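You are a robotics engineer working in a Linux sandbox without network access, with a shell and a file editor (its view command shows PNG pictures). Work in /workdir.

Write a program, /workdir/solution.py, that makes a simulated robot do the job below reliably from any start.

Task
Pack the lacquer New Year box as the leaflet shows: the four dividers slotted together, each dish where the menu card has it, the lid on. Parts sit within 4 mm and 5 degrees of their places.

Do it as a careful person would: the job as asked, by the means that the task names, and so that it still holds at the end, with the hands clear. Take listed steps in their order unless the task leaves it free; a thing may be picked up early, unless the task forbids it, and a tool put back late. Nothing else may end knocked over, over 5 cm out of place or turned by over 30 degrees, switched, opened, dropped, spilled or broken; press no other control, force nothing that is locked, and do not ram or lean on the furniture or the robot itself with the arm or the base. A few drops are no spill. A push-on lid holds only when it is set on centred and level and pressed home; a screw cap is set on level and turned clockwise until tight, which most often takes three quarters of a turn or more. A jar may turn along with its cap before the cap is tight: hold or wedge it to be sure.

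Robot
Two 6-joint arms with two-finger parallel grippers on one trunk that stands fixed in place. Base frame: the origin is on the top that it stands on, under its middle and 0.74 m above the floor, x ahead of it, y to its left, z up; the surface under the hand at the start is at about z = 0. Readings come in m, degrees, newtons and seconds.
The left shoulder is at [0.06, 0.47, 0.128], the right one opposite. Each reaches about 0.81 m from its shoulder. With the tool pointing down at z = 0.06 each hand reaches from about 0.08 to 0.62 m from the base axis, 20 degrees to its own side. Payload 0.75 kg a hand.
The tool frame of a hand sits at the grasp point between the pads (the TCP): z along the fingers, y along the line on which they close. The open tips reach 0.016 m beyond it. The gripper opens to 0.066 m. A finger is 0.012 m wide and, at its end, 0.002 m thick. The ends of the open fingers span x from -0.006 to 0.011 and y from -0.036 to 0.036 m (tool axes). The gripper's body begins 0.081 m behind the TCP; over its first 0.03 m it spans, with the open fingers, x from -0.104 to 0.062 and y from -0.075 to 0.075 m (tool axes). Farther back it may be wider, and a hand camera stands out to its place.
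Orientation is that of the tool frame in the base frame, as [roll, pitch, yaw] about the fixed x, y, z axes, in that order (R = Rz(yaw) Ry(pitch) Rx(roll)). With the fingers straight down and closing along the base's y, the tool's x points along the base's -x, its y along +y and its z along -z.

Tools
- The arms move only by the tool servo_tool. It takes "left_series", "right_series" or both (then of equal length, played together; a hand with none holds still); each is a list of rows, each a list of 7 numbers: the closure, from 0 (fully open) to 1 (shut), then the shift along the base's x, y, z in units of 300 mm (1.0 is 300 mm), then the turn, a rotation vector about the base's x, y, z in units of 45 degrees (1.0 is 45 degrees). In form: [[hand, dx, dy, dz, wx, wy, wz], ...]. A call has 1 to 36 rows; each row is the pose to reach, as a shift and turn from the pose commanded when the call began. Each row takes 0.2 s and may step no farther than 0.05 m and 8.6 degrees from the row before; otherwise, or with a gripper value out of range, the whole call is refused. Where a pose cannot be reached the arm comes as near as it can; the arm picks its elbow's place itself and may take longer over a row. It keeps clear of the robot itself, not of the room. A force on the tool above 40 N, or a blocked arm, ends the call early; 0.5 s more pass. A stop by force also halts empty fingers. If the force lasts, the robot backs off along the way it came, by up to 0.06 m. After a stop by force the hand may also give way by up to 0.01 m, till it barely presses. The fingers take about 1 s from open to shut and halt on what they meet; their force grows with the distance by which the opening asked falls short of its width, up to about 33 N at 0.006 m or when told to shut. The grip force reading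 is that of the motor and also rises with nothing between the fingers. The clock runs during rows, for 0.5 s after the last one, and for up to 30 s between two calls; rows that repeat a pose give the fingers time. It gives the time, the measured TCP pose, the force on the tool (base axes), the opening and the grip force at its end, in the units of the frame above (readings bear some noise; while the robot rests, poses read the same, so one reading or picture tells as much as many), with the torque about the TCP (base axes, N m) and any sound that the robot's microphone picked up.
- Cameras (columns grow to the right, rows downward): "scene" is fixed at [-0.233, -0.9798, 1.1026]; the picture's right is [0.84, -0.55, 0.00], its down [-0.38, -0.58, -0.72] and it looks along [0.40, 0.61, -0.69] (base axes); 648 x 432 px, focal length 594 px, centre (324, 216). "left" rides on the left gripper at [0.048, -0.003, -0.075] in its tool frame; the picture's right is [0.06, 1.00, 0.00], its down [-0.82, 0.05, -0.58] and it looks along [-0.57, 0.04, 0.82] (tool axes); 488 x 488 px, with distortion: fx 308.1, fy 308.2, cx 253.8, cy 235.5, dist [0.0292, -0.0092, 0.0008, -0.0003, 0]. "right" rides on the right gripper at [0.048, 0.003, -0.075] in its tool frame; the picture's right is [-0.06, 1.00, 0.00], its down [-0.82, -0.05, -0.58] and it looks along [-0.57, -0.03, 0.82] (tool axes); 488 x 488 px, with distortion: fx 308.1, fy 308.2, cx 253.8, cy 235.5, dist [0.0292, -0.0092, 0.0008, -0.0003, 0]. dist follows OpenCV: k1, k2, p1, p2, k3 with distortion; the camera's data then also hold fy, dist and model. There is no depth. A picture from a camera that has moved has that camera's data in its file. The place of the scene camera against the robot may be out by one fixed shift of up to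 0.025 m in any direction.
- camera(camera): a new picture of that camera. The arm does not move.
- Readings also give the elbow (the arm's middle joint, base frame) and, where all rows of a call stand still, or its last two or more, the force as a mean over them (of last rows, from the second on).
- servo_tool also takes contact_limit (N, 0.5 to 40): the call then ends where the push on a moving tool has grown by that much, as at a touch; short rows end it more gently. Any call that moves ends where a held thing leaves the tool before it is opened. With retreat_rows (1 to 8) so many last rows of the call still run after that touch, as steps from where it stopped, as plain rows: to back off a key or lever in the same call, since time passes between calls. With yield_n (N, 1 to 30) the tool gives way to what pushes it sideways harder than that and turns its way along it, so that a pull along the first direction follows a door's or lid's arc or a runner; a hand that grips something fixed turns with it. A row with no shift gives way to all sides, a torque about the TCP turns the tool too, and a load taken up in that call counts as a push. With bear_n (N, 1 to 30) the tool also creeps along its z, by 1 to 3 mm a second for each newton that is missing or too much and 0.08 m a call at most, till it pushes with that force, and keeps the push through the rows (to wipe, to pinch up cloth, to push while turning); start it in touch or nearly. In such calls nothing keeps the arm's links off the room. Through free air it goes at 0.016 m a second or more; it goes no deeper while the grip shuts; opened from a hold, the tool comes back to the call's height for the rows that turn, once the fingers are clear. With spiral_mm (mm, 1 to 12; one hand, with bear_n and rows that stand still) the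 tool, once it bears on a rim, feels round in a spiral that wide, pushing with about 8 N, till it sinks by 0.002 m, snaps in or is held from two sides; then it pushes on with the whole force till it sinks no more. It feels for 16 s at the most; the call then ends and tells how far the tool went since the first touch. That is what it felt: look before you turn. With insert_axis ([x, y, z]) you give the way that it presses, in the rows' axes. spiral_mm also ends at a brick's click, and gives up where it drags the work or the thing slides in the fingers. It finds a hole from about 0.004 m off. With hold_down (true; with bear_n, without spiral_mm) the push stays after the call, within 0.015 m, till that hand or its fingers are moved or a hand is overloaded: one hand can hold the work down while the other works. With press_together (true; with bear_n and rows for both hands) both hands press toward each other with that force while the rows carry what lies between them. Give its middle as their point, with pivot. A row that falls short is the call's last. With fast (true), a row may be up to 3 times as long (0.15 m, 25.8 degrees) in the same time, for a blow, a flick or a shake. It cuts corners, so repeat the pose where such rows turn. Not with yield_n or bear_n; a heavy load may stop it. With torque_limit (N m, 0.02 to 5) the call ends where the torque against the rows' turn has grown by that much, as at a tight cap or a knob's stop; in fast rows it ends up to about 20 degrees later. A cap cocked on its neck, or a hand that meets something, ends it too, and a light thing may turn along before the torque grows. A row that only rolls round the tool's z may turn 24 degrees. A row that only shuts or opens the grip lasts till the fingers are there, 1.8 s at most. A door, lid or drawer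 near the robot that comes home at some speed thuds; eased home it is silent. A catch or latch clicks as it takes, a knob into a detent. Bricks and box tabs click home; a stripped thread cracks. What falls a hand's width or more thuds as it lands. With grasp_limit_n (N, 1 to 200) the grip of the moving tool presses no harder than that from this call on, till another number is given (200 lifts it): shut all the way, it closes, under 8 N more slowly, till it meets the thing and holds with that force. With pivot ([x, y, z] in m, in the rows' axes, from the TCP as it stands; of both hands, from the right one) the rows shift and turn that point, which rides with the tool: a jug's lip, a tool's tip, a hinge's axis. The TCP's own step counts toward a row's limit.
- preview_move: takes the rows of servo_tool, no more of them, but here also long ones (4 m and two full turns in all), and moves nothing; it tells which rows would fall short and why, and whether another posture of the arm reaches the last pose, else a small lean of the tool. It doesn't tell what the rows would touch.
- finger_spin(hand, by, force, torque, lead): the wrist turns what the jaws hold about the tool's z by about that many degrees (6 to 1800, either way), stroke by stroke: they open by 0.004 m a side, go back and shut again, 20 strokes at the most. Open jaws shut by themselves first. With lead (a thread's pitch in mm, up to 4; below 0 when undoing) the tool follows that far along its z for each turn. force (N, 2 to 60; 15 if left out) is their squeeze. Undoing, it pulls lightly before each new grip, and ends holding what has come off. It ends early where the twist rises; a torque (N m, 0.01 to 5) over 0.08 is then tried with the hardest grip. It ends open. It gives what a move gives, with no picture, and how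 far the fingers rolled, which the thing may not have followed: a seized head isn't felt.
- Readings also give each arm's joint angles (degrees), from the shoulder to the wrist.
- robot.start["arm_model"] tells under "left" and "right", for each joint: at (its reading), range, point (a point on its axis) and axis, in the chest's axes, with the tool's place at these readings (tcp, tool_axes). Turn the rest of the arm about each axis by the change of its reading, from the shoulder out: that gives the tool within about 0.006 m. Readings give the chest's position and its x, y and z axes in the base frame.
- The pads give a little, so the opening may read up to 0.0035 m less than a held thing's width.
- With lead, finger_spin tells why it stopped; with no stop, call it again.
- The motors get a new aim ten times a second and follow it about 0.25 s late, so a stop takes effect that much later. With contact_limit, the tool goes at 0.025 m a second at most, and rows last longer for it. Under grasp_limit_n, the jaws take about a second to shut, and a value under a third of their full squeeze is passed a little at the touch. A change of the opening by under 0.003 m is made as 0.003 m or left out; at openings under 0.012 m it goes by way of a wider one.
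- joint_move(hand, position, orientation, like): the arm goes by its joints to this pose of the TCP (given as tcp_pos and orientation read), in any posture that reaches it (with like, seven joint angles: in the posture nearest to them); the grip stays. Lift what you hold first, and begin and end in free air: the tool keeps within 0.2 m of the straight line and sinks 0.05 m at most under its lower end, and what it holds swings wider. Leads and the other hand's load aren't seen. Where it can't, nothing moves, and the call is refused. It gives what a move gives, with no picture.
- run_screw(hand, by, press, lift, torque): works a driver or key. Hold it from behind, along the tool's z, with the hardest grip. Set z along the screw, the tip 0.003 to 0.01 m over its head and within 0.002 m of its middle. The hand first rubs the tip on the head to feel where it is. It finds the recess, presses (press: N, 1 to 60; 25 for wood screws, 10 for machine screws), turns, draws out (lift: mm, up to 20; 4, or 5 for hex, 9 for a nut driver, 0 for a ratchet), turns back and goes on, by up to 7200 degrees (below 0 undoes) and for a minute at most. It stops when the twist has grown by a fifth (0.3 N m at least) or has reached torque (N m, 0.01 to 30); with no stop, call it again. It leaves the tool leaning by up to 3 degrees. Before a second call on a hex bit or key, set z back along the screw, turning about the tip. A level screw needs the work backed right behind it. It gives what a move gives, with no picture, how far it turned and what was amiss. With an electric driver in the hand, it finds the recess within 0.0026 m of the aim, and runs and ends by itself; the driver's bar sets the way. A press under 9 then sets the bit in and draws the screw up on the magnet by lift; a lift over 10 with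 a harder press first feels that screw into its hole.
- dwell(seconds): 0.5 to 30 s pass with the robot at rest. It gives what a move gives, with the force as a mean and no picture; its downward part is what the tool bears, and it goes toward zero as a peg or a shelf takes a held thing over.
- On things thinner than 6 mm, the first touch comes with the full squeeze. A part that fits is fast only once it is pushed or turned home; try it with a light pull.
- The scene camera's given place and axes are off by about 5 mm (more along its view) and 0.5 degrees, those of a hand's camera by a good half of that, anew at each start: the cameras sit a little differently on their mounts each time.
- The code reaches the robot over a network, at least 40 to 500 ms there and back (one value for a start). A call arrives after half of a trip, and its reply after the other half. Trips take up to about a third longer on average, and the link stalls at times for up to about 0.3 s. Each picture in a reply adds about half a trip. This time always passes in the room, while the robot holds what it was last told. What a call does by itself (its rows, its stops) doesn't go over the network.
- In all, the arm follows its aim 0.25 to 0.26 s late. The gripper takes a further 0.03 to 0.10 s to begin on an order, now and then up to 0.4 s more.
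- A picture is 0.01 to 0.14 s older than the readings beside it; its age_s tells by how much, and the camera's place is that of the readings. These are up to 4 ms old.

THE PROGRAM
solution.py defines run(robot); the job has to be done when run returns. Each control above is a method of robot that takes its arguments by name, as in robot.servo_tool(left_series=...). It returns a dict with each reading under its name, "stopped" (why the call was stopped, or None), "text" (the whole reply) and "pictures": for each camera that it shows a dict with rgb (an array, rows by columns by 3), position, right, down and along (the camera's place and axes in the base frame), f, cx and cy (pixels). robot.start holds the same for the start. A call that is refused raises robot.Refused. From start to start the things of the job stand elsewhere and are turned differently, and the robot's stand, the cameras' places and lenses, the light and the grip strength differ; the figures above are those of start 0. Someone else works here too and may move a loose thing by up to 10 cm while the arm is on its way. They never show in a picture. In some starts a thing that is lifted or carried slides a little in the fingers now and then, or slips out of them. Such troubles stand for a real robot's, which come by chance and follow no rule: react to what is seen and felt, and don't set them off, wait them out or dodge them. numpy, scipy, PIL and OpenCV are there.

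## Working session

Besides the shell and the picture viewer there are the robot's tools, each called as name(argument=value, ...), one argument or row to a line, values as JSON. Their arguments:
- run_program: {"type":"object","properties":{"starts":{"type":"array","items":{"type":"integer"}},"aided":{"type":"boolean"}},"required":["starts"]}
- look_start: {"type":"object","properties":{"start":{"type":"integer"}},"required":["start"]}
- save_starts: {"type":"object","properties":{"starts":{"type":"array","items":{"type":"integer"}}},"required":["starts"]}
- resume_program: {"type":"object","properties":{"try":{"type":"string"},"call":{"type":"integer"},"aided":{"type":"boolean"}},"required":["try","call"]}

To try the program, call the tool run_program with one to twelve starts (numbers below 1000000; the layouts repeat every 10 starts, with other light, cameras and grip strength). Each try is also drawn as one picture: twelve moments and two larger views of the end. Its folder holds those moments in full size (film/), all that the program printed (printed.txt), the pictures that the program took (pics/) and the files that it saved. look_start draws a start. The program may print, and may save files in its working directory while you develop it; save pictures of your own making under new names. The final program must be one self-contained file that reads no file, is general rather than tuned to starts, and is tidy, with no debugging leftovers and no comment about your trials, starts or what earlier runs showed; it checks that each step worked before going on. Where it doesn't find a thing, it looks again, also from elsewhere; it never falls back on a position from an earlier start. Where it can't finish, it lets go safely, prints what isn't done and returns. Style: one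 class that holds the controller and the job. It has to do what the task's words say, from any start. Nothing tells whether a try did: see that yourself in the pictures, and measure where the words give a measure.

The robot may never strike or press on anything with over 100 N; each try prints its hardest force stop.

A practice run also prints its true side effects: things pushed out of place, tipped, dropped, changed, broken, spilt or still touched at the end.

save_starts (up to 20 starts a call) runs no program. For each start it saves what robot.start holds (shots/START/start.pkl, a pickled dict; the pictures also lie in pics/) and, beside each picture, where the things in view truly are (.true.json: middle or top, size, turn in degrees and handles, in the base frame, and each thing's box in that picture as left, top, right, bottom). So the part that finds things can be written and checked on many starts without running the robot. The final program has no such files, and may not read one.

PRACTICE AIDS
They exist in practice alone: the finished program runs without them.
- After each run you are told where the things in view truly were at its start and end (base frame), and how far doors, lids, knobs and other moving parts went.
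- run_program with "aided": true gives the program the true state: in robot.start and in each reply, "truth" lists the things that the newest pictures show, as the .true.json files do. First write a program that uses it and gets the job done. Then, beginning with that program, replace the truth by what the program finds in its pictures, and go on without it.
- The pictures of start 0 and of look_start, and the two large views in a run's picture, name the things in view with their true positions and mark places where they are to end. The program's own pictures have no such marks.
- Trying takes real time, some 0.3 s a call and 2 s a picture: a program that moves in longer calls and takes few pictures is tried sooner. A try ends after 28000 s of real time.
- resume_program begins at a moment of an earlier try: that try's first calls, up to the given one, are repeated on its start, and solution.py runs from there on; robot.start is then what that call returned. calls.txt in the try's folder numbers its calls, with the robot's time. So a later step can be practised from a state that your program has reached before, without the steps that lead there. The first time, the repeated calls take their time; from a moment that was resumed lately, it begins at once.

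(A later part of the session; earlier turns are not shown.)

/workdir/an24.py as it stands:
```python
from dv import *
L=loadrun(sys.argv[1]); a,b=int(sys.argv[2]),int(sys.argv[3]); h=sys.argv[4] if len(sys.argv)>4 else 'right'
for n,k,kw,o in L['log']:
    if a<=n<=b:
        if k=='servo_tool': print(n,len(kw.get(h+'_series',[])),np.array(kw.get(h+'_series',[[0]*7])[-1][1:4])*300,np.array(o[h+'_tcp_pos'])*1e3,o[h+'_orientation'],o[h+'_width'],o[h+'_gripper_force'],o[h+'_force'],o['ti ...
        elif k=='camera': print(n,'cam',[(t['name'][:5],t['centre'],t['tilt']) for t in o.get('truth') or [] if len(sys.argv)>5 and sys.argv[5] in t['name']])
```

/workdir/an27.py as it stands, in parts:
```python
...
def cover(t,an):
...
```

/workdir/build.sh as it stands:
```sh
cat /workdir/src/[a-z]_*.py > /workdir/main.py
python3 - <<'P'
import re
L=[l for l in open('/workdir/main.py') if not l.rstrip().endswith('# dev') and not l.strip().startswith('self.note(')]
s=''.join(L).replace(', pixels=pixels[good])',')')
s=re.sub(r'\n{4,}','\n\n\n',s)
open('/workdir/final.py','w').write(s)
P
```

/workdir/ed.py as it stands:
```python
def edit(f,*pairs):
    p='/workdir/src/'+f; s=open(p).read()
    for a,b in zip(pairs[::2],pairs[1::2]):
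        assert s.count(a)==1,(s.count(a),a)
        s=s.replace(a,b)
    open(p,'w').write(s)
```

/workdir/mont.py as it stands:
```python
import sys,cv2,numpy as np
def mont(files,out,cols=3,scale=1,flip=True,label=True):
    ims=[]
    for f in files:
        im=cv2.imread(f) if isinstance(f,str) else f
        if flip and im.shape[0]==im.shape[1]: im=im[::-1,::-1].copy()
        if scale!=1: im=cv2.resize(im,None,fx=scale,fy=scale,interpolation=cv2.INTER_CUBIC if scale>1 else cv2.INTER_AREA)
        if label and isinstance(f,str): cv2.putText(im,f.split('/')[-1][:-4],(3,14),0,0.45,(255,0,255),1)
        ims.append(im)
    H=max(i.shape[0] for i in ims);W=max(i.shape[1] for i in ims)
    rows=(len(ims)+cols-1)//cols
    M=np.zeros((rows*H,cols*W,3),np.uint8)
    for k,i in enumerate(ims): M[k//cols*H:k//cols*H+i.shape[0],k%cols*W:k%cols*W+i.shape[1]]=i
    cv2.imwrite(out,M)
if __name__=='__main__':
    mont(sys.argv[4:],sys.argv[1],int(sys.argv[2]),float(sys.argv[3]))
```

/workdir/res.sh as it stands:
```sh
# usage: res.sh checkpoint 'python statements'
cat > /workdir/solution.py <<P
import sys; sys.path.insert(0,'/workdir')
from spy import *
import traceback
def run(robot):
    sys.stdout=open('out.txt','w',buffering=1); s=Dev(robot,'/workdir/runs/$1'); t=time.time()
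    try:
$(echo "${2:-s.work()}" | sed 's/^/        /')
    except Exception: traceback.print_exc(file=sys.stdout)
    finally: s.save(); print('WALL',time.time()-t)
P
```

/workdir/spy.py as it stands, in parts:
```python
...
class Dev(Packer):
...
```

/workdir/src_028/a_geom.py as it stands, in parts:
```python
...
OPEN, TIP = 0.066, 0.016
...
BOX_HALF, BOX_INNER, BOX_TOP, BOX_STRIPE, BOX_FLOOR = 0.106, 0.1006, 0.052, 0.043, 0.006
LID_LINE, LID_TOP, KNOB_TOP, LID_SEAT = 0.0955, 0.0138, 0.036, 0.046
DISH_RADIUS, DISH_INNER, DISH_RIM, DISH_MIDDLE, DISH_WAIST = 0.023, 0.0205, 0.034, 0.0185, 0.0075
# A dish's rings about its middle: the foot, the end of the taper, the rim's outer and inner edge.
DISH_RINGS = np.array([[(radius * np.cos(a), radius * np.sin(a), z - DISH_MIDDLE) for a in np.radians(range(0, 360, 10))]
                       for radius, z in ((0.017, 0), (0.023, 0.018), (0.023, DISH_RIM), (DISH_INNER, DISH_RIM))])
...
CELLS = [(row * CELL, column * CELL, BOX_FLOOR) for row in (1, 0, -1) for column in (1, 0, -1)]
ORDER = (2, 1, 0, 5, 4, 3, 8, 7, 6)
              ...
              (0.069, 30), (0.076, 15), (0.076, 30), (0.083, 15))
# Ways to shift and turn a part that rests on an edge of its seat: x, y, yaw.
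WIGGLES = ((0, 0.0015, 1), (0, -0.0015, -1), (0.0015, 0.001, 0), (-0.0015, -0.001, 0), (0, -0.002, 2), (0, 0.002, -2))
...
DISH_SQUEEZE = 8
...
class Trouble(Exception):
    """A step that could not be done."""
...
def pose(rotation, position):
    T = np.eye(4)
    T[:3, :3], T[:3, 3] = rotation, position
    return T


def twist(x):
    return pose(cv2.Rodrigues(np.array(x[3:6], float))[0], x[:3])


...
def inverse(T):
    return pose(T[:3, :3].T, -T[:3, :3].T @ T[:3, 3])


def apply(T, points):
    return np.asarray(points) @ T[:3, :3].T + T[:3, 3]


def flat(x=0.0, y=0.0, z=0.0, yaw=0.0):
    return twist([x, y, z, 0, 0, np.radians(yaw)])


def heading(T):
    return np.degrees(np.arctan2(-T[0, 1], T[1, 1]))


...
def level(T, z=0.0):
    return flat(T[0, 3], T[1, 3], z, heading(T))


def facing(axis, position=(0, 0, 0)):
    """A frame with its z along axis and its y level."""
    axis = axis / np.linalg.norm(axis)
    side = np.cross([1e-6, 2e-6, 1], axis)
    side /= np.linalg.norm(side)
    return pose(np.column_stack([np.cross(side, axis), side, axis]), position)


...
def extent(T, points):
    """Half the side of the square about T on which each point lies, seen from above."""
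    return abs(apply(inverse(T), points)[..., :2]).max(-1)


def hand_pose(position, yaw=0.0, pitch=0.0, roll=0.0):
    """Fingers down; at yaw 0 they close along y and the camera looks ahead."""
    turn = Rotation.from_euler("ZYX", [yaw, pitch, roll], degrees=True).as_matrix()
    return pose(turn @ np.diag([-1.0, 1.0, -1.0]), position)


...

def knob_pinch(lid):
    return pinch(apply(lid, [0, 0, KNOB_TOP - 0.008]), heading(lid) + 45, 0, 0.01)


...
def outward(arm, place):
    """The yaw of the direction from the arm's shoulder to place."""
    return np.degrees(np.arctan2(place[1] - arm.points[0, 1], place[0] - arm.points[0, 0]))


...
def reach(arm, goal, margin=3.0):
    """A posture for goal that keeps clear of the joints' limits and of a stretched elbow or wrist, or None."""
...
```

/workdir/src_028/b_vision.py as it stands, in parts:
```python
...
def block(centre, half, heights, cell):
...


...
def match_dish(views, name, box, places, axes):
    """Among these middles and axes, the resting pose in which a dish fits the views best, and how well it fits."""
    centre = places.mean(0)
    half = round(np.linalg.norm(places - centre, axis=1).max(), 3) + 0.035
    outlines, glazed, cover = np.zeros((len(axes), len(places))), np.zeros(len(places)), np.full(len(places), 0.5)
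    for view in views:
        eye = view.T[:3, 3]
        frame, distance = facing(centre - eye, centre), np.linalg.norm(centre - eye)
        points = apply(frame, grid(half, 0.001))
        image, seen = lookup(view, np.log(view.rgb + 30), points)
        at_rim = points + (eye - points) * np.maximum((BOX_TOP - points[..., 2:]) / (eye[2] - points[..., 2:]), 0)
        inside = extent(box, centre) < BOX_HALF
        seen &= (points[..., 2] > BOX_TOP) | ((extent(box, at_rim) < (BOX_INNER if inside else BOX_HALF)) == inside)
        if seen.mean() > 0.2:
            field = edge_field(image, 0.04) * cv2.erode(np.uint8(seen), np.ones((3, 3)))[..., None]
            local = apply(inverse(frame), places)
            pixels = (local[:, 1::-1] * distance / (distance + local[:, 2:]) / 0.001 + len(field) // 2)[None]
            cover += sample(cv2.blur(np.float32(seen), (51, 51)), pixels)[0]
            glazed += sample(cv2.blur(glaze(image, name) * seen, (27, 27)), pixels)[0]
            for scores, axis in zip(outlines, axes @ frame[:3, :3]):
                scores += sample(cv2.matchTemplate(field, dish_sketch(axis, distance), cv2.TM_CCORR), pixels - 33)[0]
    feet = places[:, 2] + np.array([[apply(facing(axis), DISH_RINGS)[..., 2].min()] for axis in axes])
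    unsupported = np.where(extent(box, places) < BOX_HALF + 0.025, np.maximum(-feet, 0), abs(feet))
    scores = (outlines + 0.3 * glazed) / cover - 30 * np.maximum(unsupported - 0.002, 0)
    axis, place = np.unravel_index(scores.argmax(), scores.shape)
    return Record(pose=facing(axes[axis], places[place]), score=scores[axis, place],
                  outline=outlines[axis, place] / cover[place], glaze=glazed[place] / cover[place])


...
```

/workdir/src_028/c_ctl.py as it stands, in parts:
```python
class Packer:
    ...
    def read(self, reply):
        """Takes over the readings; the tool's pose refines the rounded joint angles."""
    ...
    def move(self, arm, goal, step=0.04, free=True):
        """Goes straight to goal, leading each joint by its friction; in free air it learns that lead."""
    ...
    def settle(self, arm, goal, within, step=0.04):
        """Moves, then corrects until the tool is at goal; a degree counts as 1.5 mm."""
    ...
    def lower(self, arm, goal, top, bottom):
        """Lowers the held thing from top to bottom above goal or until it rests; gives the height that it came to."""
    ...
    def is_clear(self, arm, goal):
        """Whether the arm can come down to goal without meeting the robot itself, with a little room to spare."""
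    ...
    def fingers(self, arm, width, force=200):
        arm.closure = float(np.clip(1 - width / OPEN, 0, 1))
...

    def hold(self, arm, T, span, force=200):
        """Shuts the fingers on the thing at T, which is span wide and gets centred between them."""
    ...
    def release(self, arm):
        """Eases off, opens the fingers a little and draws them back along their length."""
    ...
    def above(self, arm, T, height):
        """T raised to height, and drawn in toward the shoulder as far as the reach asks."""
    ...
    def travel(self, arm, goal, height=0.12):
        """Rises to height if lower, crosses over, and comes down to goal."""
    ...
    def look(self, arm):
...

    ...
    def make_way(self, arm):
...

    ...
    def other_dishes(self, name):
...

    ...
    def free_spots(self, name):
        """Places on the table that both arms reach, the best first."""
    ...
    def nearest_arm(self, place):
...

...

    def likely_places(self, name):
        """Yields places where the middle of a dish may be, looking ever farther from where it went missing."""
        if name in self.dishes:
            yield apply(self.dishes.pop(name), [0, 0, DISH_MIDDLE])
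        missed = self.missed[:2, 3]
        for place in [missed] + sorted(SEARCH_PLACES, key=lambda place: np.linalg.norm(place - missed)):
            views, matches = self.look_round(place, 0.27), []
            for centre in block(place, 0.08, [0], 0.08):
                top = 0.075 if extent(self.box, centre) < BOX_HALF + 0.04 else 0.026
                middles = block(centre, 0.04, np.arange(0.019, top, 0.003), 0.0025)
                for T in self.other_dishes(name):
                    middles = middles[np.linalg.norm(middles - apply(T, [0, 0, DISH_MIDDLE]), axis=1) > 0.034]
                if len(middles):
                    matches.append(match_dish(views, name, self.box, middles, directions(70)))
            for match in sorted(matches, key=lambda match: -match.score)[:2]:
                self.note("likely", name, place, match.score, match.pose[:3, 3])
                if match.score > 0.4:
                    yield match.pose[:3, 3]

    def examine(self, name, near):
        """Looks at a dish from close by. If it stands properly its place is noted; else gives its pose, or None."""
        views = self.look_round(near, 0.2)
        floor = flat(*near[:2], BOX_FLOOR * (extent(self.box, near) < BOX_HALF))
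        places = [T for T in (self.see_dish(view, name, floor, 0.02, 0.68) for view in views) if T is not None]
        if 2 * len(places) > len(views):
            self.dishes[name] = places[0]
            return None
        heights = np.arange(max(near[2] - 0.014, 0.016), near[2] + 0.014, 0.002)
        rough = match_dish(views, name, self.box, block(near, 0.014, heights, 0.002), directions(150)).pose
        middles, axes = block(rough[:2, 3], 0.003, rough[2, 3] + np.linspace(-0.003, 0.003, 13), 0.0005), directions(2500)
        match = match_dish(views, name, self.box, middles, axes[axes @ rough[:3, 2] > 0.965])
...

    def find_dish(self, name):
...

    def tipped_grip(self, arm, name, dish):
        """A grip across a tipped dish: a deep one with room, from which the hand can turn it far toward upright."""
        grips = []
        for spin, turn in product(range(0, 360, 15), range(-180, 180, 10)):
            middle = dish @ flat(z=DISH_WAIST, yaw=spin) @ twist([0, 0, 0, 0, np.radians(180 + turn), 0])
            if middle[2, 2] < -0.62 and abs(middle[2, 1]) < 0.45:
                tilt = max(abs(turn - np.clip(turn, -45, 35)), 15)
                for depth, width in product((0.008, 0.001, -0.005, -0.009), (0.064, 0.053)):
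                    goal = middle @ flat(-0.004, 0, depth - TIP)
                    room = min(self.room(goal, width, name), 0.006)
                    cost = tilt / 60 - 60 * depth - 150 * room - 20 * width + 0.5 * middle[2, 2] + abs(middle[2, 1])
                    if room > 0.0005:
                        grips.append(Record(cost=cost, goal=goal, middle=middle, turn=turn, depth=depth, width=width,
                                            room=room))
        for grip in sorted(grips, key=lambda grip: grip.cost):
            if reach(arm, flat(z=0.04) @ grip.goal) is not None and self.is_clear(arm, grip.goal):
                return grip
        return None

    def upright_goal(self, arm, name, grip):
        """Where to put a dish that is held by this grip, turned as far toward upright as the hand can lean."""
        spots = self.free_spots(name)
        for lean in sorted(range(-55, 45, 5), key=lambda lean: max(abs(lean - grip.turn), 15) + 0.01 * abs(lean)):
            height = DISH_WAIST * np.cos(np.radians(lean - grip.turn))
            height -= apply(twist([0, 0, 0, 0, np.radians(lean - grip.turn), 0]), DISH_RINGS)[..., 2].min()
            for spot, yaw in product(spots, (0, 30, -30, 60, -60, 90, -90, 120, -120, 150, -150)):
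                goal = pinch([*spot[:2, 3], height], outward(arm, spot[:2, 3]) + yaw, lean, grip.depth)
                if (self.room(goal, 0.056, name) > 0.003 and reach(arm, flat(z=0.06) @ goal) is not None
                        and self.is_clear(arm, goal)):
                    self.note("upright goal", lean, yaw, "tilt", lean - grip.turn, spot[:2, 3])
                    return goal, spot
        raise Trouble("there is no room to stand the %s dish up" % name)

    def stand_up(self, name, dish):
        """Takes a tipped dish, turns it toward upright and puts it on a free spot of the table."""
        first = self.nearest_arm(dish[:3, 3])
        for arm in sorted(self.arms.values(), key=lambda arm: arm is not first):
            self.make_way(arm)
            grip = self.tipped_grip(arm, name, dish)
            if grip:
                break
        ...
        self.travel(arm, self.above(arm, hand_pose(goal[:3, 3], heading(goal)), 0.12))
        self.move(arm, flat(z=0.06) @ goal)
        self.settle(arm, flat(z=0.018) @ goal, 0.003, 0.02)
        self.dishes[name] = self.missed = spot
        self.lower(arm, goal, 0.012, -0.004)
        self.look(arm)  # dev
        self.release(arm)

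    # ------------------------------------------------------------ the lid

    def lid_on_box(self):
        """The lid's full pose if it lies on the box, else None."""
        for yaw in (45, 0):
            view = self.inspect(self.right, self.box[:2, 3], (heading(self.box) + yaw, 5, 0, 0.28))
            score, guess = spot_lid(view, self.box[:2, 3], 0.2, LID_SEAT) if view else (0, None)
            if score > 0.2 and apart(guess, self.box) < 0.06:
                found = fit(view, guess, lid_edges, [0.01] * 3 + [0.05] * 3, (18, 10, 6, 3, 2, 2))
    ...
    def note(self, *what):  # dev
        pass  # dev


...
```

```bash
cd /workdir; cat > rs.sh <<'P'
for d in "$@"; do echo "== $d"; grep -h "TROUBLE\|FAILED\|REAL\|Traceback\|Error\|examine\|tipped\|upright\|TRUTH\|DROP\|PACKED\|dropped\|stopped in" $d/out.txt | awk '/PACKED/{print; getline; next} /examine/{if(++n>3) next} /DROP/{n=0; next} /TROUBLE/{n=0} {print}' | cut -c1-120 | head -${N:-40}; done
P
N=60 sh rs.sh runs/029_start80; N=14 sh rs.sh runs/029_start81;  N=45 sh rs.sh runs/029_start83; N=14 sh rs.sh runs/029_start88
```

```text
== runs/029_start80
  TRUTH roe [ 455.44 -182.32   29.  ] box [ 67.47 -60.39  29.  ] tilt 90 listed True
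MARK 101 dropped 299 t=423
341 examine roe 4 0.6862 0.7737 [ 456.24 -181.79   28.5 ] [-0.43  0.9   0.04]
342 tipped grip right -60 -0.005 0.053 0.0014 [ 0.47  0.   -0.88]
343 upright goal -45 30 tilt 15 [0.24 0.04]
NOTE 356 ['stopped in row 3 (right hand): the held thing left the tool; the commanded pose is now the measured one']
356 TROUBLE a part slipped out of the right hand
PACKED roe
  TRUTH lotus root [324.41 229.81  23.  ] box [ -3.53 367.24  23.  ] tilt 72 listed True
MARK 103 dropped 446 t=709
476 examine lotus root 4 0.1374 0.7269 [435.93 380.67  23.  ] [-0.25  0.93  0.29]
492 examine lotus root 4 0.6614 0.7324 [325.61 229.54  24.  ] [-0.94  0.17  0.29]
493 tipped grip left -60 0.008 0.064 0.006 [ 0.22  0.   -0.97]
494 upright goal -45 30 tilt 15 [0.24 0.04]
PACKED lotus root
  TRUTH kelp [445.44 -45.45  29.  ] box [76.52 77.33 29.  ] tilt 72 listed True
MARK 105 dropped 643 t=1019
674 examine kelp 4 0.2038 0.5997 [436.8  407.85  23.5 ] [-0.24  0.61  0.76]
692 examine kelp 4 0.6772 0.6523 [444.75 -45.12  31.  ] [ 0.01 -0.97  0.26]
695 tipped grip right 60 0.008 0.064 0.0021 [-0.26  0.   -0.97]
696 upright goal 40 120 tilt -20 [0.24 0.04]
707 TROUBLE the right hand missed its grip
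742 examine kelp 4 0.1378 0.8118 [435.34 380.14  24.  ] [-0.25  0.93  0.29]
762 examine kelp 4 0.6728 0.6517 [440.25 -46.62  30.5 ] [ 0.01 -0.97  0.26]
765 tipped grip right 50 -0.005 0.053 0.002 [-0.4  -0.25 -0.88]
766 upright goal 35 90 tilt -15 [0.24 0.04]
PACKED kelp
  TRUTH omelette [148.25 102.22  19.  ] box [-193.85  266.79   19.  ] tilt 180 listed True
MARK 107 dropped 981 t=1584
1023 examine omelette 4 0.6016 0.6578 [149.22 102.19  19.  ] [ 0.06 -0.01 -1.  ]
1024 tipped grip left -140 0.001 0.064 0.0046 [ 0.59 -0.   -0.81]
1025 upright goal -50 30 tilt 90 [0.24 0.04]
1061 examine omelette 4 0.5778 0.5874 [234.5  46.5  23.5] [ 0.78 -0.63  0.  ]
1062 tipped grip left -70 0.008 0.064 0.006 [ 0.34 -0.   -0.94]
1063 upright goal -55 30 tilt 15 [0.24 0.04]
1112 TROUBLE the omelette dish is not where it was
PACKED omelette
  TRUTH prawn [462.31 168.82  19.  ] box [126.41 285.83  19.  ] tilt 180 listed True
MARK 109 dropped 1191 t=1974
1230 examine prawn 4 0.6388 0.7673 [463.04 167.62  19.  ] [-0.06 -0.04 -1.  ]
1231 tipped grip left -150 -0.005 0.064 0.006 [ 0.45 -0.05 -0.89]
1232 upright goal -55 30 tilt 95 [0.24 0.04]
1267 examine prawn 4 0.6539 0.7394 [229.  37.  23.] [ 0.81 -0.59 -0.04]
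1268 tipped grip left -70 0.008 0.064 0.006 [ 0.38 -0.   -0.92]
1269 upright goal -55 30 tilt 15 [0.24 0.04]
PACKED prawn
  TRUTH fish cake [367.62 -58.59  25.  ] box [-1.01 74.76 25.  ] tilt 0 listed True
MARK 111 dropped 1374 t=2273
PACKED fish cake
  TRUTH pea [496.51 155.31  23.  ] box [155.5  267.44  23.  ] tilt 90 listed True
MARK 113 dropped 1470 t=2445
1506 examine pea 3 0.5418 0.6341 [497.12 154.87  25.  ] [0.45 0.89 0.04]
1507 tipped grip left 90 0.008 0.064 0.006 [ 0.04  0.   -1.  ]
1508 upright goal 40 -60 tilt -50 [0.24 0.04]
NOTE 1519 ['stopped in row 4 (left hand): the held thing left the tool; the commanded pose is now the measured one']
1519 TROUBLE a part slipped out of the left hand
1559 examine pea 3 0.5667 0.6121 [505.56 152.05  24.  ] [0.45 0.89 0.04]
1560 tipped grip left 90 0.008 0.064 0.006 [ 0.04  0.   -1.  ]
1561 upright goal 40 -60 tilt -50 [0.25 0.04]
1601 examine pea 4 0.5973 0.8287 [256.   44.5  24. ] [ 0.59  0.81 -0.01]
== runs/029_start81
  TRUTH roe [239.59 111.02  23.  ] box [-187.71  210.77   23.  ] tilt 72 listed True
MARK 101 dropped 259 t=408
299 examine roe 4 0.5378 0.2094 [239.1  110.51  24.  ] [-0.61  0.73  0.31]
315 examine roe 4 0.539 0.2117 [239.  110.5  24. ] [-0.61  0.73  0.31]
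349 examine roe 4 0.3052 0.046 [299.5 -62.5  56.5] [-0.93  0.24  0.27]
455 TROUBLE the roe dish was not found
496 examine roe 4 0.5486 0.1932 [239.1  110.51  24.  ] [-0.61  0.73  0.31]
512 examine roe 4 0.5401 0.1912 [239.  110.5  24. ] [-0.61  0.73  0.31]
546 examine roe 4 0.3507 0.0461 [299.5 -63.5  58. ] [-0.94  0.31  0.12]
660 TROUBLE the roe dish was not found
701 examine roe 4 0.5423 0.2023 [239.1  110.51  24.  ] [-0.61  0.73  0.31]
717 examine roe 4 0.5389 0.1948 [239. 110.  24.] [-0.61  0.73  0.31]
751 examine roe 4 0.3241 0.0467 [299.5 -63.   56. ] [-0.94  0.31  0.12]
863 TROUBLE the roe dish was not found
== runs/029_start83
  TRUTH roe [333.72 128.97  90.  ] box [ 63.76 284.23  90.  ] tilt 62 listed True
MARK 101 dropped 286 t=388
327 examine roe 4 0.5101 0.789 [292.3  176.32  19.5 ] [ 0.02  0.08 -1.  ]
339 tipped grip left 130 -0.005 0.064 0.006 [-0.71 -0.   -0.71]
341 upright goal 40 -120 tilt -90 [0.28 0.  ]
351 TROUBLE the left hand missed its grip
396 examine roe 4 0.5131 0.7977 [306.3  230.32  19.  ] [-0.06 -0.04 -1.  ]
397 tipped grip left -150 0.001 0.064 0.0051 [ 0.43  0.   -0.9 ]
398 upright goal -50 60 tilt 100 [0.16 0.07]
434 examine roe 4 0.1605 0.5296 [143.   53.   24.5] [-0.19  0.18  0.96]
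451 examine roe 4 0.4808 0.6952 [142.5  40.5  24.5] [ 0.99 -0.11  0.01]
452 tipped grip left -60 0.008 0.064 0.006 [ 0.5  -0.   -0.87]
453 upright goal -45 30 tilt 15 [0.28 0.  ]
PACKED roe
  TRUTH lotus root [ 391.57 -141.06   25.  ] box [69.94  7.07 25.  ] tilt 0 listed True
MARK 103 dropped 596 t=919
PACKED lotus root
  TRUTH kelp [470.67  52.89  19.  ] box [184.33 182.5   19.  ] tilt 0 listed True
MARK 105 dropped 712 t=1105
PACKED kelp
  TRUTH omelette [ 335.52 -234.03   29.  ] box [ -2.82 -73.62  29.  ] tilt 90 listed True
MARK 107 dropped 840 t=1253
883 examine omelette 4 0.6793 0.865 [ 335.63 -235.03   30.  ] [0.98 0.18 0.04]
884 tipped grip right -70 0.008 0.064 0.0015 [ 0.3  -0.   -0.95]
885 upright goal -55 -60 tilt 15 [0.25 0.08]
894 TROUBLE the right hand missed its grip
941 examine omelette 4 0.5684 0.8474 [ 336.13 -235.03   31.  ] [0.98 0.18 0.04]
942 tipped grip right -60 0.008 0.064 0.001 [ 0.46 -0.   -0.89]
943 upright goal -45 -90 tilt 15 [0.27 0.04]
952 TROUBLE the right hand missed its grip
999 examine omelette 4 0.6125 0.8306 [ 336.13 -233.03   28.  ] [0.98 0.18 0.04]
1000 tipped grip right -60 0.001 0.064 0.0008 [ 0.46 -0.   -0.89]
1001 upright goal -45 30 tilt 15 [0.28 0.  ]
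1010 TROUBLE the right hand missed its grip
1057 examine omelette 4 0.4866 0.8213 [ 331.13 -232.03   40.5 ] [ 0.07 -0.96 -0.27]
1058 tipped grip right -100 0.008 0.064 0.0035 [ 0.1 -0.  -1. ]
1059 upright goal -55 -60 tilt 45 [0.25 0.08]
1071 TROUBLE the right hand missed its grip
1118 examine omelette 4 0.6235 0.841 [ 334.63 -234.03   29.5 ] [0.98 0.18 0.04]
1119 tipped grip right -60 0.001 0.064 0.0015 [ 0.46 -0.   -0.89]
1120 upright goal -45 30 tilt 15 [0.28 0.  ]
1128 TROUBLE the right hand missed its grip
1175 examine omelette 4 0.6135 0.8371 [ 334.63 -234.03   29.5 ] [0.98 0.18 0.04]
1176 tipped grip right -60 0.001 0.064 0.0015 [ 0.46 -0.   -0.89]
1177 upright goal -45 30 tilt 15 [0.28 0.  ]
== runs/029_start88
  TRUTH roe [ 399.08 -287.28   49.  ] box [ 27.71 -32.76  49.  ] tilt 0 listed True
MARK 101 dropped 294 t=419
336 examine roe 4 0.7585 0.0361 [ 399.88 -286.73   47.  ] [-0.04 -0.02  1.  ]
344 examine roe 4 0.3099 0.3638 [ 380.38 -424.73   21.  ] [0.01 0.95 0.32]
360 examine roe 4 0.7357 0.0365 [ 399.5 -287.5   48. ] [0.01 0.03 1.  ]
512 TROUBLE the roe dish was not found
553 examine roe 4 0.7616 0.0365 [ 399.88 -286.73   47.  ] [-0.04 -0.02  1.  ]
561 examine roe 4 0.3121 0.3525 [ 380.38 -424.73   20.5 ] [0.03 0.97 0.25]
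577 examine roe 4 0.7628 0.0349 [ 400.  -287.    47.5] [-0.04 -0.02  1.  ]
732 TROUBLE the roe dish was not found
773 examine roe 4 0.758 0.0295 [ 398.88 -287.23   48.  ] [0.01 0.03 1.  ]
781 examine roe 4 0.2709 0.0725 [ 418.38 -333.73   37.5 ] [ 0.92 -0.11 -0.37]
797 examine roe 4 0.7376 0.0313 [ 399.5 -287.5   48. ] [0.01 0.03 1.  ]
950 TROUBLE the roe dish was not found
```

```bash
cd /workdir; python3 - <<'P'
from ed import edit
import re
edit('b_vision.py',''', glaze=glazed[place] / cover[place])''',''')''')
edit('c_ctl.py','''        self.note("examine", name, len(views), match.outline, match.glaze, match.pose[:3, 3] * 1e3, match.pose[:3, 2])
        return match.pose if match.outline > 0.43 and match.glaze > 0.25 else None
''','''        self.note("examine", name, len(views), match.outline, match.score, match.pose[:3, 3] * 1e3, match.pose[:3, 2])
        return match.pose if match.outline > 0.43 and match.score > 0.55 else None
''','''            for centre in block(place, 0.08, [0], 0.08):
                top = 0.075 if extent(self.box, centre) < BOX_HALF + 0.04 else 0.026
                middles = block(centre, 0.04, np.arange(0.019, top, 0.003), 0.0025)
                for T in self.other_dishes(name):
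                    middles = middles[np.linalg.norm(middles - apply(T, [0, 0, DISH_MIDDLE]), axis=1) > 0.034]
''','''            for centre in block(place, 0.08, [0], 0.08):
                top = 0.075 if extent(self.box, centre) < BOX_HALF + 0.04 else 0.026
                middles = self.vacant(block(centre, 0.04, np.arange(0.019, top, 0.003), 0.0025), name)
''','''    def likely_places(self, name):
''','''    def vacant(self, points, name):
        """Those of the points at which this dish could be, clear of the other dishes."""
        for T in self.other_dishes(name):
            points = points[np.linalg.norm(points - apply(T, [0, 0, DISH_MIDDLE]), axis=1) > 0.034]
        return points

    def likely_places(self, name):
''','''match.outline > 0.43 and match.score > 0.55 else None''','''match.outline > 0.43 and match.score > 0.55 and len(self.vacant(middles, name)) else None''')
s=open('src/c_ctl.py').read()
a=s.index('    def tipped_grip('); b=s.index('    # ------------------------------------------------------------ the lid')
s=s[:a]+'''    def tipped_grip(self, arm, name, dish):
        """A grip on a tipped dish: a deep one with room, from which the hand can turn it far toward upright."""
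        grips = []
        for middle, span, tilt in dish_holds(dish):
            if middle[2, 2] < -0.62 and abs(middle[2, 1]) < 0.5:
                for depth, (slack, aside) in product((0.008, 0.002, -0.003), OPENINGS):
                    goal = middle @ flat(-0.004, aside, depth - TIP)
                    room = min(0.006, *(self.room(goal, span + part * slack, name) for part in (1, 0.6, 0.2)))
                    cost = (tilt / 60 + 0.5 * middle[2, 2] + abs(middle[2, 1]) + 60 * abs(aside)
                            - 100 * depth - 150 * room - 20 * slack)
                    if room > 0.0005:
                        grips.append(Record(cost=cost, goal=goal, span=span, width=span + slack))
                        grips[-1].about = (tilt, depth, aside, room, middle[2, :3])  # dev
        for grip in sorted(grips, key=lambda grip: grip.cost):
            if reach(arm, flat(z=0.04) @ grip.goal) is not None and self.is_clear(arm, grip.goal):
                return grip
        return None

    def upright_goal(self, arm, name, held):
        """Where to put a dish that is held like this, turned as far toward upright as the hand can lean."""
        def tilt(lean):
            return np.degrees(np.arccos((hand_pose([0, 0, 0], 0, lean) @ held)[2, 2]))

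        spots = self.free_spots(name)
        for lean in sorted(range(-55, 45, 5), key=lambda lean: max(tilt(lean), 15) + 0.2 * abs(lean)):
            for spot, yaw in product(spots, sorted(range(-150, 180, 30), key=abs)):
                goal = hand_pose(spot[:3, 3], outward(arm, spot[:2, 3]) + yaw, lean)
                goal[2, 3] = -apply(goal @ held, DISH_RINGS)[..., 2].min()
                if (self.room(goal, 0.056, name) > 0.003 and reach(arm, flat(z=0.06) @ goal) is not None
                        and self.is_clear(arm, goal)):
                    self.note("upright goal", lean, yaw, "tilt", tilt(lean), spot[:2, 3])
                    return goal
        raise Trouble("there is no room to stand the %s dish up" % name)

    def stand_up(self, name, dish):
        """Takes a tipped dish, turns it toward upright and puts it on a free spot of the table."""
        first = self.nearest_arm(dish[:3, 3])
        for arm in sorted(self.arms.values(), key=lambda arm: arm is not first):
            self.make_way(arm)
            grip = self.tipped_grip(arm, name, dish)
            if grip:
                break
        else:
            raise Trouble("there is no room to grip the tipped %s dish" % name)
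        self.note("tipped grip", arm.name, grip.span, grip.width, *grip.about)
        held = inverse(grip.goal) @ dish
        goal = self.upright_goal(arm, name, held)
        up = np.array([0, 0, 1]) - grip.goal[2, 1] * grip.goal[:3, 1]
        self.missed = dish
        self.travel(arm, self.above(arm, flat(*0.05 * up) @ grip.goal, grip.goal[2, 3] + 0.07))
        self.fingers(arm, grip.width)
        self.settle(arm, flat(*0.03 * up) @ grip.goal, 0.001)
        self.look(arm)  # dev
        self.settle(arm, grip.goal, 0.0012, 0.01)
        self.look(arm)  # dev
        self.hold(arm, pose(np.eye(3), dish[:3, 3]), grip.span, 2 * DISH_SQUEEZE)
        self.move(arm, flat(*0.03 * up) @ grip.goal, 0.015)
        self.look(arm)  # dev
        self.travel(arm, self.above(arm, hand_pose(goal[:3, 3], heading(goal)), 0.12))
        self.move(arm, flat(z=0.06) @ goal)
        self.settle(arm, flat(z=0.018) @ goal, 0.003, 0.02)
        self.dishes[name] = self.missed = level(goal @ held)
        self.lower(arm, goal, 0.012, -0.004)
        self.look(arm)  # dev
        self.release(arm)

'''+s[b:]
open('src/c_ctl.py','w').write(s)
edit('a_geom.py','''def knob_pinch(lid):''','''def dish_holds(dish):
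    """Ways to hold a dish, across it or end to end: the hand's axes at the pads, the width held, the tilt left."""
    for spin in range(0, 360, 15):
        for waist, turn in product((0.0075, 0.002), range(-180, 180, 10)):
            yield (dish @ flat(z=waist, yaw=spin) @ twist([0, 0, 0, 0, np.radians(180 + turn), 0]), 0.044,
                   max(abs(turn - np.clip(turn, -45, 35)), 15) + 15 * (waist < 0.005))
        for side in (1, -1):
            yield dish @ flat(yaw=spin) @ twist([0, 0, 0, side * np.pi / 2, 0, 0]) @ flat(z=-0.009), 0.035, 90


def knob_pinch(lid):''','DISH_RIM, DISH_MIDDLE, DISH_WAIST = 0.023, 0.0205, 0.034, 0.0185, 0.0075','DISH_RIM, DISH_MIDDLE = 0.023, 0.0205, 0.034, 0.0185',
'''# Ways to shift and turn''','''# Openings for a tipped dish: how much wider than the dish, and how far off its middle.
OPENINGS = ((0.02, 0), (0.009, 0), (0.009, 0.003), (0.009, -0.003), (0.014, 0.0055), (0.014, -0.0055))
# Ways to shift and turn''')
P
sh build.sh; cat > t5.py <<'P'
# how often is there a grip for a dish lying somewhere in a cell?
from spy import *
n,d=pickle.load(open('runs/029_start83/ck_107.pkl','rb')); s=Dev.__new__(Dev); s.__dict__.update(d); s.is_clear=lambda a,g:True; s.note=lambda *a:0
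rng=np.random.default_rng(0)
for k in range(24):
    num=[2,5,0,7,8,4][k%6]; c=np.array(CELLS[num]); s.packed={s.menu[j]:flat(*CELLS[j]) for j in ORDER[:ORDER.index(num)]}
    while True:
        a=rng.choice([0,90,180,270])+rng.normal(0,18); T=facing(np.array([np.cos(np.radians(a)),np.sin(np.radians(a)),rng.choice([0,0,.32])]),c+[*rng.uniform(-.015,.015,2),.023])
        r=apply(T,DISH_RINGS).reshape(-1,3)-c
        if abs(r[:,:2]).max()<.0325: break
    t=time.time(); g=s.tipped_grip(s.right,s.menu[num],s.box@T); t=time.time()-t
    print(num,round(a),(T[:2,3]-c[:2])*1e3,g and (g.span,round(g.width,3),*np.round(g.about[:4],4).tolist(),g.about[4]),'%.1fs'%t,flush=True)
P
timeout 500 python3 t5.py
```

```text
2 7 [3.2  6.88] (0.044, 0.058, 25.0, 0.008, 0.0055, 0.0019, array([ 0.04, -0.  , -1.  ])) 4.3s
5 -6 [-6.01 -2.32] (0.044, 0.053, 25.0, -0.003, 0.0, 0.0011, array([ 0.03, -0.25, -0.97])) 4.8s
0 115 [5.12 4.42] (0.035, 0.044, 90.0, 0.008, 0.003, 0.003, array([ 0.5 , -0.  , -0.87])) 4.1s
7 94 [ 5.65 -3.33] (0.044, 0.053, 15.0, -0.003, -0.003, 0.003, array([ 0.21,  0.  , -0.98])) 4.8s
8 280 [ 0.76 -5.69] (0.044, 0.053, 45.0, -0.003, 0.003, 0.001, array([-0., -0., -1.])) 4.3s
4 207 [ 2.83 -4.86] (0.035, 0.044, 90.0, 0.008, -0.003, 0.006, array([-0., -0., -1.])) 4.3s
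2 24 [ 8.61 -7.82] (0.035, 0.044, 90.0, 0.008, -0.003, 0.0007, array([-0.71,  0.  , -0.71])) 3.7s
5 79 [-0.   -2.24] (0.044, 0.053, 15.0, 0.002, 0.003, 0.0007, array([ 0.5 ,  0.  , -0.87])) 4.3s
0 272 [7.74 0.38] (0.044, 0.058, 35.0, 0.008, 0.0055, 0.0006, array([-0.14,  0.25, -0.96])) 4.6s
7 2 [2.58 1.62] (0.044, 0.053, 25.0, 0.002, -0.003, 0.0006, array([ 0.34, -0.  , -0.94])) 4.3s
8 -5 [-6.78  6.08] (0.044, 0.058, 50.0, 0.002, 0.0055, 0.0005, array([ 0.17, -0.  , -0.98])) 4.3s
4 171 [-9.18  0.78] (0.035, 0.055, 90.0, 0.002, 0.0, 0.006, array([ 0.,  0., -1.])) 4.3s
2 261 [ 5.18 -9.15] (0.044, 0.053, 35.0, -0.003, 0.0, 0.0007, array([ 0.17,  0.26, -0.95])) 3.7s
5 81 [ 6.33 -1.19] (0.044, 0.053, 15.0, 0.002, 0.0, 0.0041, array([ 0.2 , -0.25, -0.95])) 4.7s
0 172 [-12.22   2.36] (0.035, 0.055, 90.0, 0.002, 0.0, 0.006, array([ 0.,  0., -1.])) 4.0s
7 302 [-3.55 -5.23] (0.035, 0.044, 90.0, 0.008, 0.003, 0.0047, array([ 0.26, -0.  , -0.97])) 4.2s
8 174 [-0.43 -2.32] (0.044, 0.053, 15.0, -0.003, 0.0, 0.0013, array([ 0.2 ,  0.25, -0.95])) 4.7s
4 258 [ 8.9  -8.24] (0.044, 0.058, 15.0, 0.008, 0.0055, 0.0009, array([ 0.38, -0.  , -0.93])) 4.7s
2 270 [ 7.33 10.56] (0.035, 0.055, 90.0, 0.002, 0.0, 0.0056, array([-0.,  0., -1.])) 3.8s
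5 78 [-2.29  2.59] (0.044, 0.053, 25.0, 0.002, 0.0, 0.0007, array([ 0.34,  0.  , -0.94])) 4.3s
0 282 [5.52 9.71] (0.044, 0.053, 55.0, -0.003, -0.003, 0.0006, array([-0.17,  0.26, -0.95])) 4.0s
7 202 [0.96 9.4 ] (0.035, 0.044, 90.0, 0.008, 0.0, 0.0025, array([ 0.26, -0.  , -0.97])) 4.3s
8 5 [-8.33  1.73] (0.044, 0.053, 15.0, -0.003, 0.003, 0.0025, array([ 0.21, -0.  , -0.98])) 4.8s
4 96 [6.5  4.38] (0.035, 0.055, 90.0, 0.002, 0.0, 0.006, array([ 0.,  0., -1.])) 4.2s
```

```bash
cd /workdir; python3 - <<'P'
from ed import edit
edit('c_ctl.py','room = min(0.006, *(self.room','room = min(0.004, *(self.room','- 100 * depth - 150 * room - 20 * slack','- 100 * depth - 330 * room - 20 * slack')
P
sh build.sh; sh res.sh 029_start83/ck_107.pkl 'import exp_rec; exp_rec.rec(s,5,"ppppbbbbb",3)'
```

```text
(no output)
```

resume_program(
  try="029_start83",
  call=840,
  aided=true,
)

```text
start 83: the program ran to its end; ended at 2745 s after 752 calls; force stops 0; side effects: none; picture: runs/030_start83/film.png
truly, at the start (base frame, m): lacquer box middle [0.329, -0.163, 0.026], turned -80.0 degrees; gold divider middle [0.194, -0.443, 0.017], turned -81.0 degrees; black divider middle [0.254, -0.434, 0.017], turned -81.0 degrees; gold divider middle [0.224, -0.438, 0.017], turned -81.0 degrees; black divider middle [0.283, -0.429, 0.017], turned -81.0 degrees; bean dish middle [0.354, 0.048, 0.019], turned -74.0 degrees; chestnut dish middle [0.173, 0.148, 0.019], turned -31.0 degrees; pea dish middle [0.436, 0.117, 0.019], turned -5.0 degrees; fish cake dish middle [0.204, 0.008, 0.019], turned 65.0 degrees; prawn dish middle [0.421, 0.193, 0.019], turned 81.0 degrees; omelette dish middle [0.272, 0.084, 0.019], turned 93.0 degrees; kelp dish middle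 [0.433, 0.02, 0.019], turned 155.0 degrees; lotus root dish middle [0.256, 0.156, 0.019], turned -158.0 degrees; roe dish middle [0.347, 0.125, 0.019], turned -130.0 degrees; lacquer lid middle [0.45, -0.441, 0.018], turned -98.0 degrees; leaflet middle [0.603, 0.039, 0.133], turned -82.0 degrees
truly, at the end (base frame, m): lacquer box middle [0.329, -0.162, 0.026], turned -79.0 degrees; gold divider middle [0.362, -0.155, 0.018], turned -79.0 degrees; black divider middle [0.322, -0.128, 0.018], turned -169.0 degrees; gold divider middle [0.295, -0.168, 0.018], turned -79.0 degrees; black divider middle [0.335, -0.195, 0.018], turned -169.0 degrees; bean dish middle [0.354, 0.048, 0.019], turned -74.0 degrees; chestnut dish middle [0.173, 0.148, 0.019], turned -31.0 degrees; pea dish middle [0.436, 0.117, 0.019], turned -5.0 degrees; fish cake dish middle [0.204, 0.008, 0.019], turned 65.0 degrees; prawn dish middle [0.317, -0.152, 0.029], turned 68.0 degrees; omelette dish middle [0.342, -0.227, 0.025], turned 28.0 degrees; kelp dish middle [0.383, -0.084, 0.025], turned 108.0 degrees; lotus root dish middle [0.395, -0.149, 0.025], turned 167.0 degrees; roe dish middle [0.409, -0.215, 0.025], turned 90.0 degrees; lacquer lid middle [0.45, -0.441, 0.018], turned -98.0 degrees; spinner nut middle [0.237, 0.45, 0.013], turned -90.0 degrees
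```

```bash
cd /workdir; N=60 sh rs.sh runs/030_start83; tail -1 runs/030_start83/out.txt
```

```text
== runs/030_start83
883 examine omelette 4 0.5911 0.8511 [ 336.13 -236.03   32.  ] [0.98 0.18 0.04]
884 tipped grip right 0.035 0.044 90 0.008 0 0.004 [-0.    0.04 -1.  ]
885 upright goal 0 0 tilt 90.0 [0.28 0.  ]
922 examine omelette 4 0.6365 0.882 [278.8   -5.62  23.5 ] [-0.91  0.41  0.03]
925 tipped grip right 0.044 0.064 25 0.008 0 0.004 [-0.48 -0.   -0.88]
930 upright goal 40 -150 tilt 20.0 [0.25 0.08]
942 TROUBLE row 13 steps farther than a row can; nothing moved
1001 examine omelette 4 0.6107 0.8562 [278.8   -4.12  23.5 ] [-0.91  0.41  0.03]
1004 tipped grip right 0.044 0.064 25 0.008 0 0.004 [-0.48 -0.   -0.88]
1009 upright goal 40 -150 tilt 20.0 [0.25 0.08]
1021 TROUBLE row 17 steps farther than a row can; nothing moved
1080 examine omelette 4 0.6254 0.8714 [279.8   -2.62  23.  ] [-0.91  0.41  0.03]
1083 tipped grip right 0.044 0.064 25 0.008 0 0.004 [-0.48 -0.   -0.88]
1088 upright goal 40 -150 tilt 20.0 [0.25 0.08]
PACKED omelette
  TRUTH prawn [ 312.56 -150.02   29.  ] box [-9.36 13.19 29.  ] tilt 73 listed True
MARK 109 dropped 1241 t=1915
1284 examine prawn 4 0.7113 0.9117 [ 312.77 -149.88   30.5 ] [ 0.16 -0.94  0.32]
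1285 tipped grip right 0.044 0.058 15 0.008 -0.0055 0.004 [ 0.2  -0.   -0.98]
1286 upright goal -45 -90 tilt 15.0 [0.27 0.04]
1294 TROUBLE the right hand missed its grip
1341 examine prawn 4 0.7406 0.9414 [ 311.77 -150.38   31.  ] [ 0.16 -0.94  0.32]
1342 tipped grip right 0.044 0.058 15 0.008 -0.0055 0.004 [ 0.2  -0.   -0.98]
1343 upright goal -45 -90 tilt 15.0 [0.27 0.04]
1351 TROUBLE the right hand missed its grip
1398 examine prawn 4 0.7367 0.9362 [ 310.77 -150.88   30.5 ] [ 0.16 -0.94  0.32]
1399 tipped grip right 0.044 0.058 15 0.008 -0.0055 0.004 [ 0.2  -0.   -0.98]
1400 upright goal -45 -90 tilt 15.0 [0.27 0.04]
1410 TROUBLE the right hand missed its grip
1457 examine prawn 4 0.7482 0.9469 [ 309.77 -151.88   31.  ] [ 0.16 -0.94  0.32]
1458 tipped grip right 0.044 0.064 15 0.008 0 0.003 [ 0.2  -0.   -0.98]
1459 upright goal -45 -90 tilt 15.0 [0.27 0.04]
1468 TROUBLE the right hand missed its grip
1515 examine prawn 4 0.6985 0.8972 [ 311.27 -150.88   30.5 ] [ 0.16 -0.94  0.32]
1516 tipped grip right 0.044 0.058 15 0.008 -0.0055 0.004 [ 0.2  -0.   -0.98]
1517 upright goal -45 -90 tilt 15.0 [0.27 0.04]
1527 TROUBLE the right hand missed its grip
1574 examine prawn 4 0.7249 0.9237 [ 309.27 -150.88   30.  ] [ 0.16 -0.94  0.32]
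1575 tipped grip right 0.044 0.064 15 0.008 0 0.0033 [ 0.2  -0.   -0.98]
1576 upright goal -45 -90 tilt 15.0 [0.27 0.04]
1584 TROUBLE the right hand missed its grip
FAILED prawn the right hand missed its grip
  TRUTH prawn [ 310.56 -151.02   29.  ] box [-11.51  12.59  29.  ] tilt 72 listed True
WALL 1409.913500547409
```

```bash
cd /workdir; grep -h " width " runs/030_start83/out.txt | tr '\n' ';'; echo; python3 an24.py runs/030_start83 1288 1295 right prawn; python3 an24.py runs/030_start83 938 946 right omel;  ls runs/030_start83/s129*; python3 mont.py v/a.png 3 0.8 $(ls runs/030_start83/s129[0-4]*) runs/030_start83/s1467*
```

```text
897 width 0.0365;939 width 0.0446;1018 width 0.0445;1099 width 0.0445;1163 width 0.0452;1200 width 0.0454;1235 width 0.0454;1294 width 0.0482;1351 width 0.0482;1410 width 0.0482;1468 width 0.0484;1527 width 0.0482;1584 width 0.0484;
1288 2 [  0.92   0.2  -23.75] [ 314.4 -160.7  109.8] [178.5, -11.9, 103.1] 0.0661 0.0 [-0.3, 1.0, 1.0] 2035.0
1289 2 [0. 0. 0.] [ 314.2 -160.6  109.2] [178.5, -12.0, 103.3] 0.058 0.0 [-0.9, 0.0, 2.0] 2036.2
1290 3 [ -1.09   2.05 -39.65] [ 314.2 -159.8   70.4] [178.3, -12.0, 103.3] 0.058 0.0 [1.0, -0.1, 1.4] 2037.4
1291 cam [('prawn', [0.319, -0.151, 0.029], 73)]
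1292 6 [  1.89  -1.1  -30.16] [ 315.  -159.8   40. ] [178.2, -12.1, 103.5] 0.058 0.0 [0.5, 0.8, 1.7] 2039.4
1293 cam [('prawn', [0.319, -0.151, 0.029], 73)]
1294 2 [0. 0. 0.] [ 317.2 -160.6   39.9] [177.9, -12.1, 103.7] 0.0482 14.3 [0.6, -1.6, 4.9] 2045.3
1295 2 [0. 0. 0.] [ 316.5 -160.4   38.9] [178.1, -12.0, 103.2] 0.0553 0.0 [-0.5, -0.3, 1.9] 2046.3
938 cam [('omele', [0.285, -0.006, 0.023], 90)]
939 2 [0. 0. 0.] [274.1   2.8  29.9] [-179.3, 28.4, 159.5] 0.0446 14.8 [-1.0, -1.7, 4.6] 1445.2
940 5 [ 2.29  1.6  51.12] [274.3   1.7  57.9] [-178.9, 28.5, 159.6] 0.0446 13.9 [-0.1, 0.0, -2.9] 1446.8
941 cam [('omele', [0.285, -0.007, 0.051], 90)]
942 4 [-0.35 -4.32 59.82] [275.2   0.2 117.5] [-178.9, 28.5, 159.7] 0.0446 14.3 [-0.3, 0.7, -2.9] 1448.4
943 2 [-2.15  1.91 -0.94] [274.4   0.6 118.2] [-178.9, 28.5, 160.0] 0.0446 14.2 [-0.5, -0.5, -2.4] 1449.5
944 4 [  0.4    0.39 -76.37] [274.6   2.2  66. ] [-179.3, 28.7, 159.6] 0.0446 14.4 [-0.1, -0.2, -0.5] 1451.0
945 3 [ 0.96 -0.54 -5.97] [274.4   1.9  59.4] [-179.0, 28.7, 159.8] 0.0446 14.2 [0.1, 1.0, 1.6] 1452.1
946 2 [-0.08  0.25 -3.69] [274.1   1.8  54.8] [-178.9, 28.2, 159.6] 0.0446 13.8 [-0.8, -1.9, 0.8] 1453.1
runs/030_start83/s1291_r.png
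runs/030_start83/s1293_r.png
```

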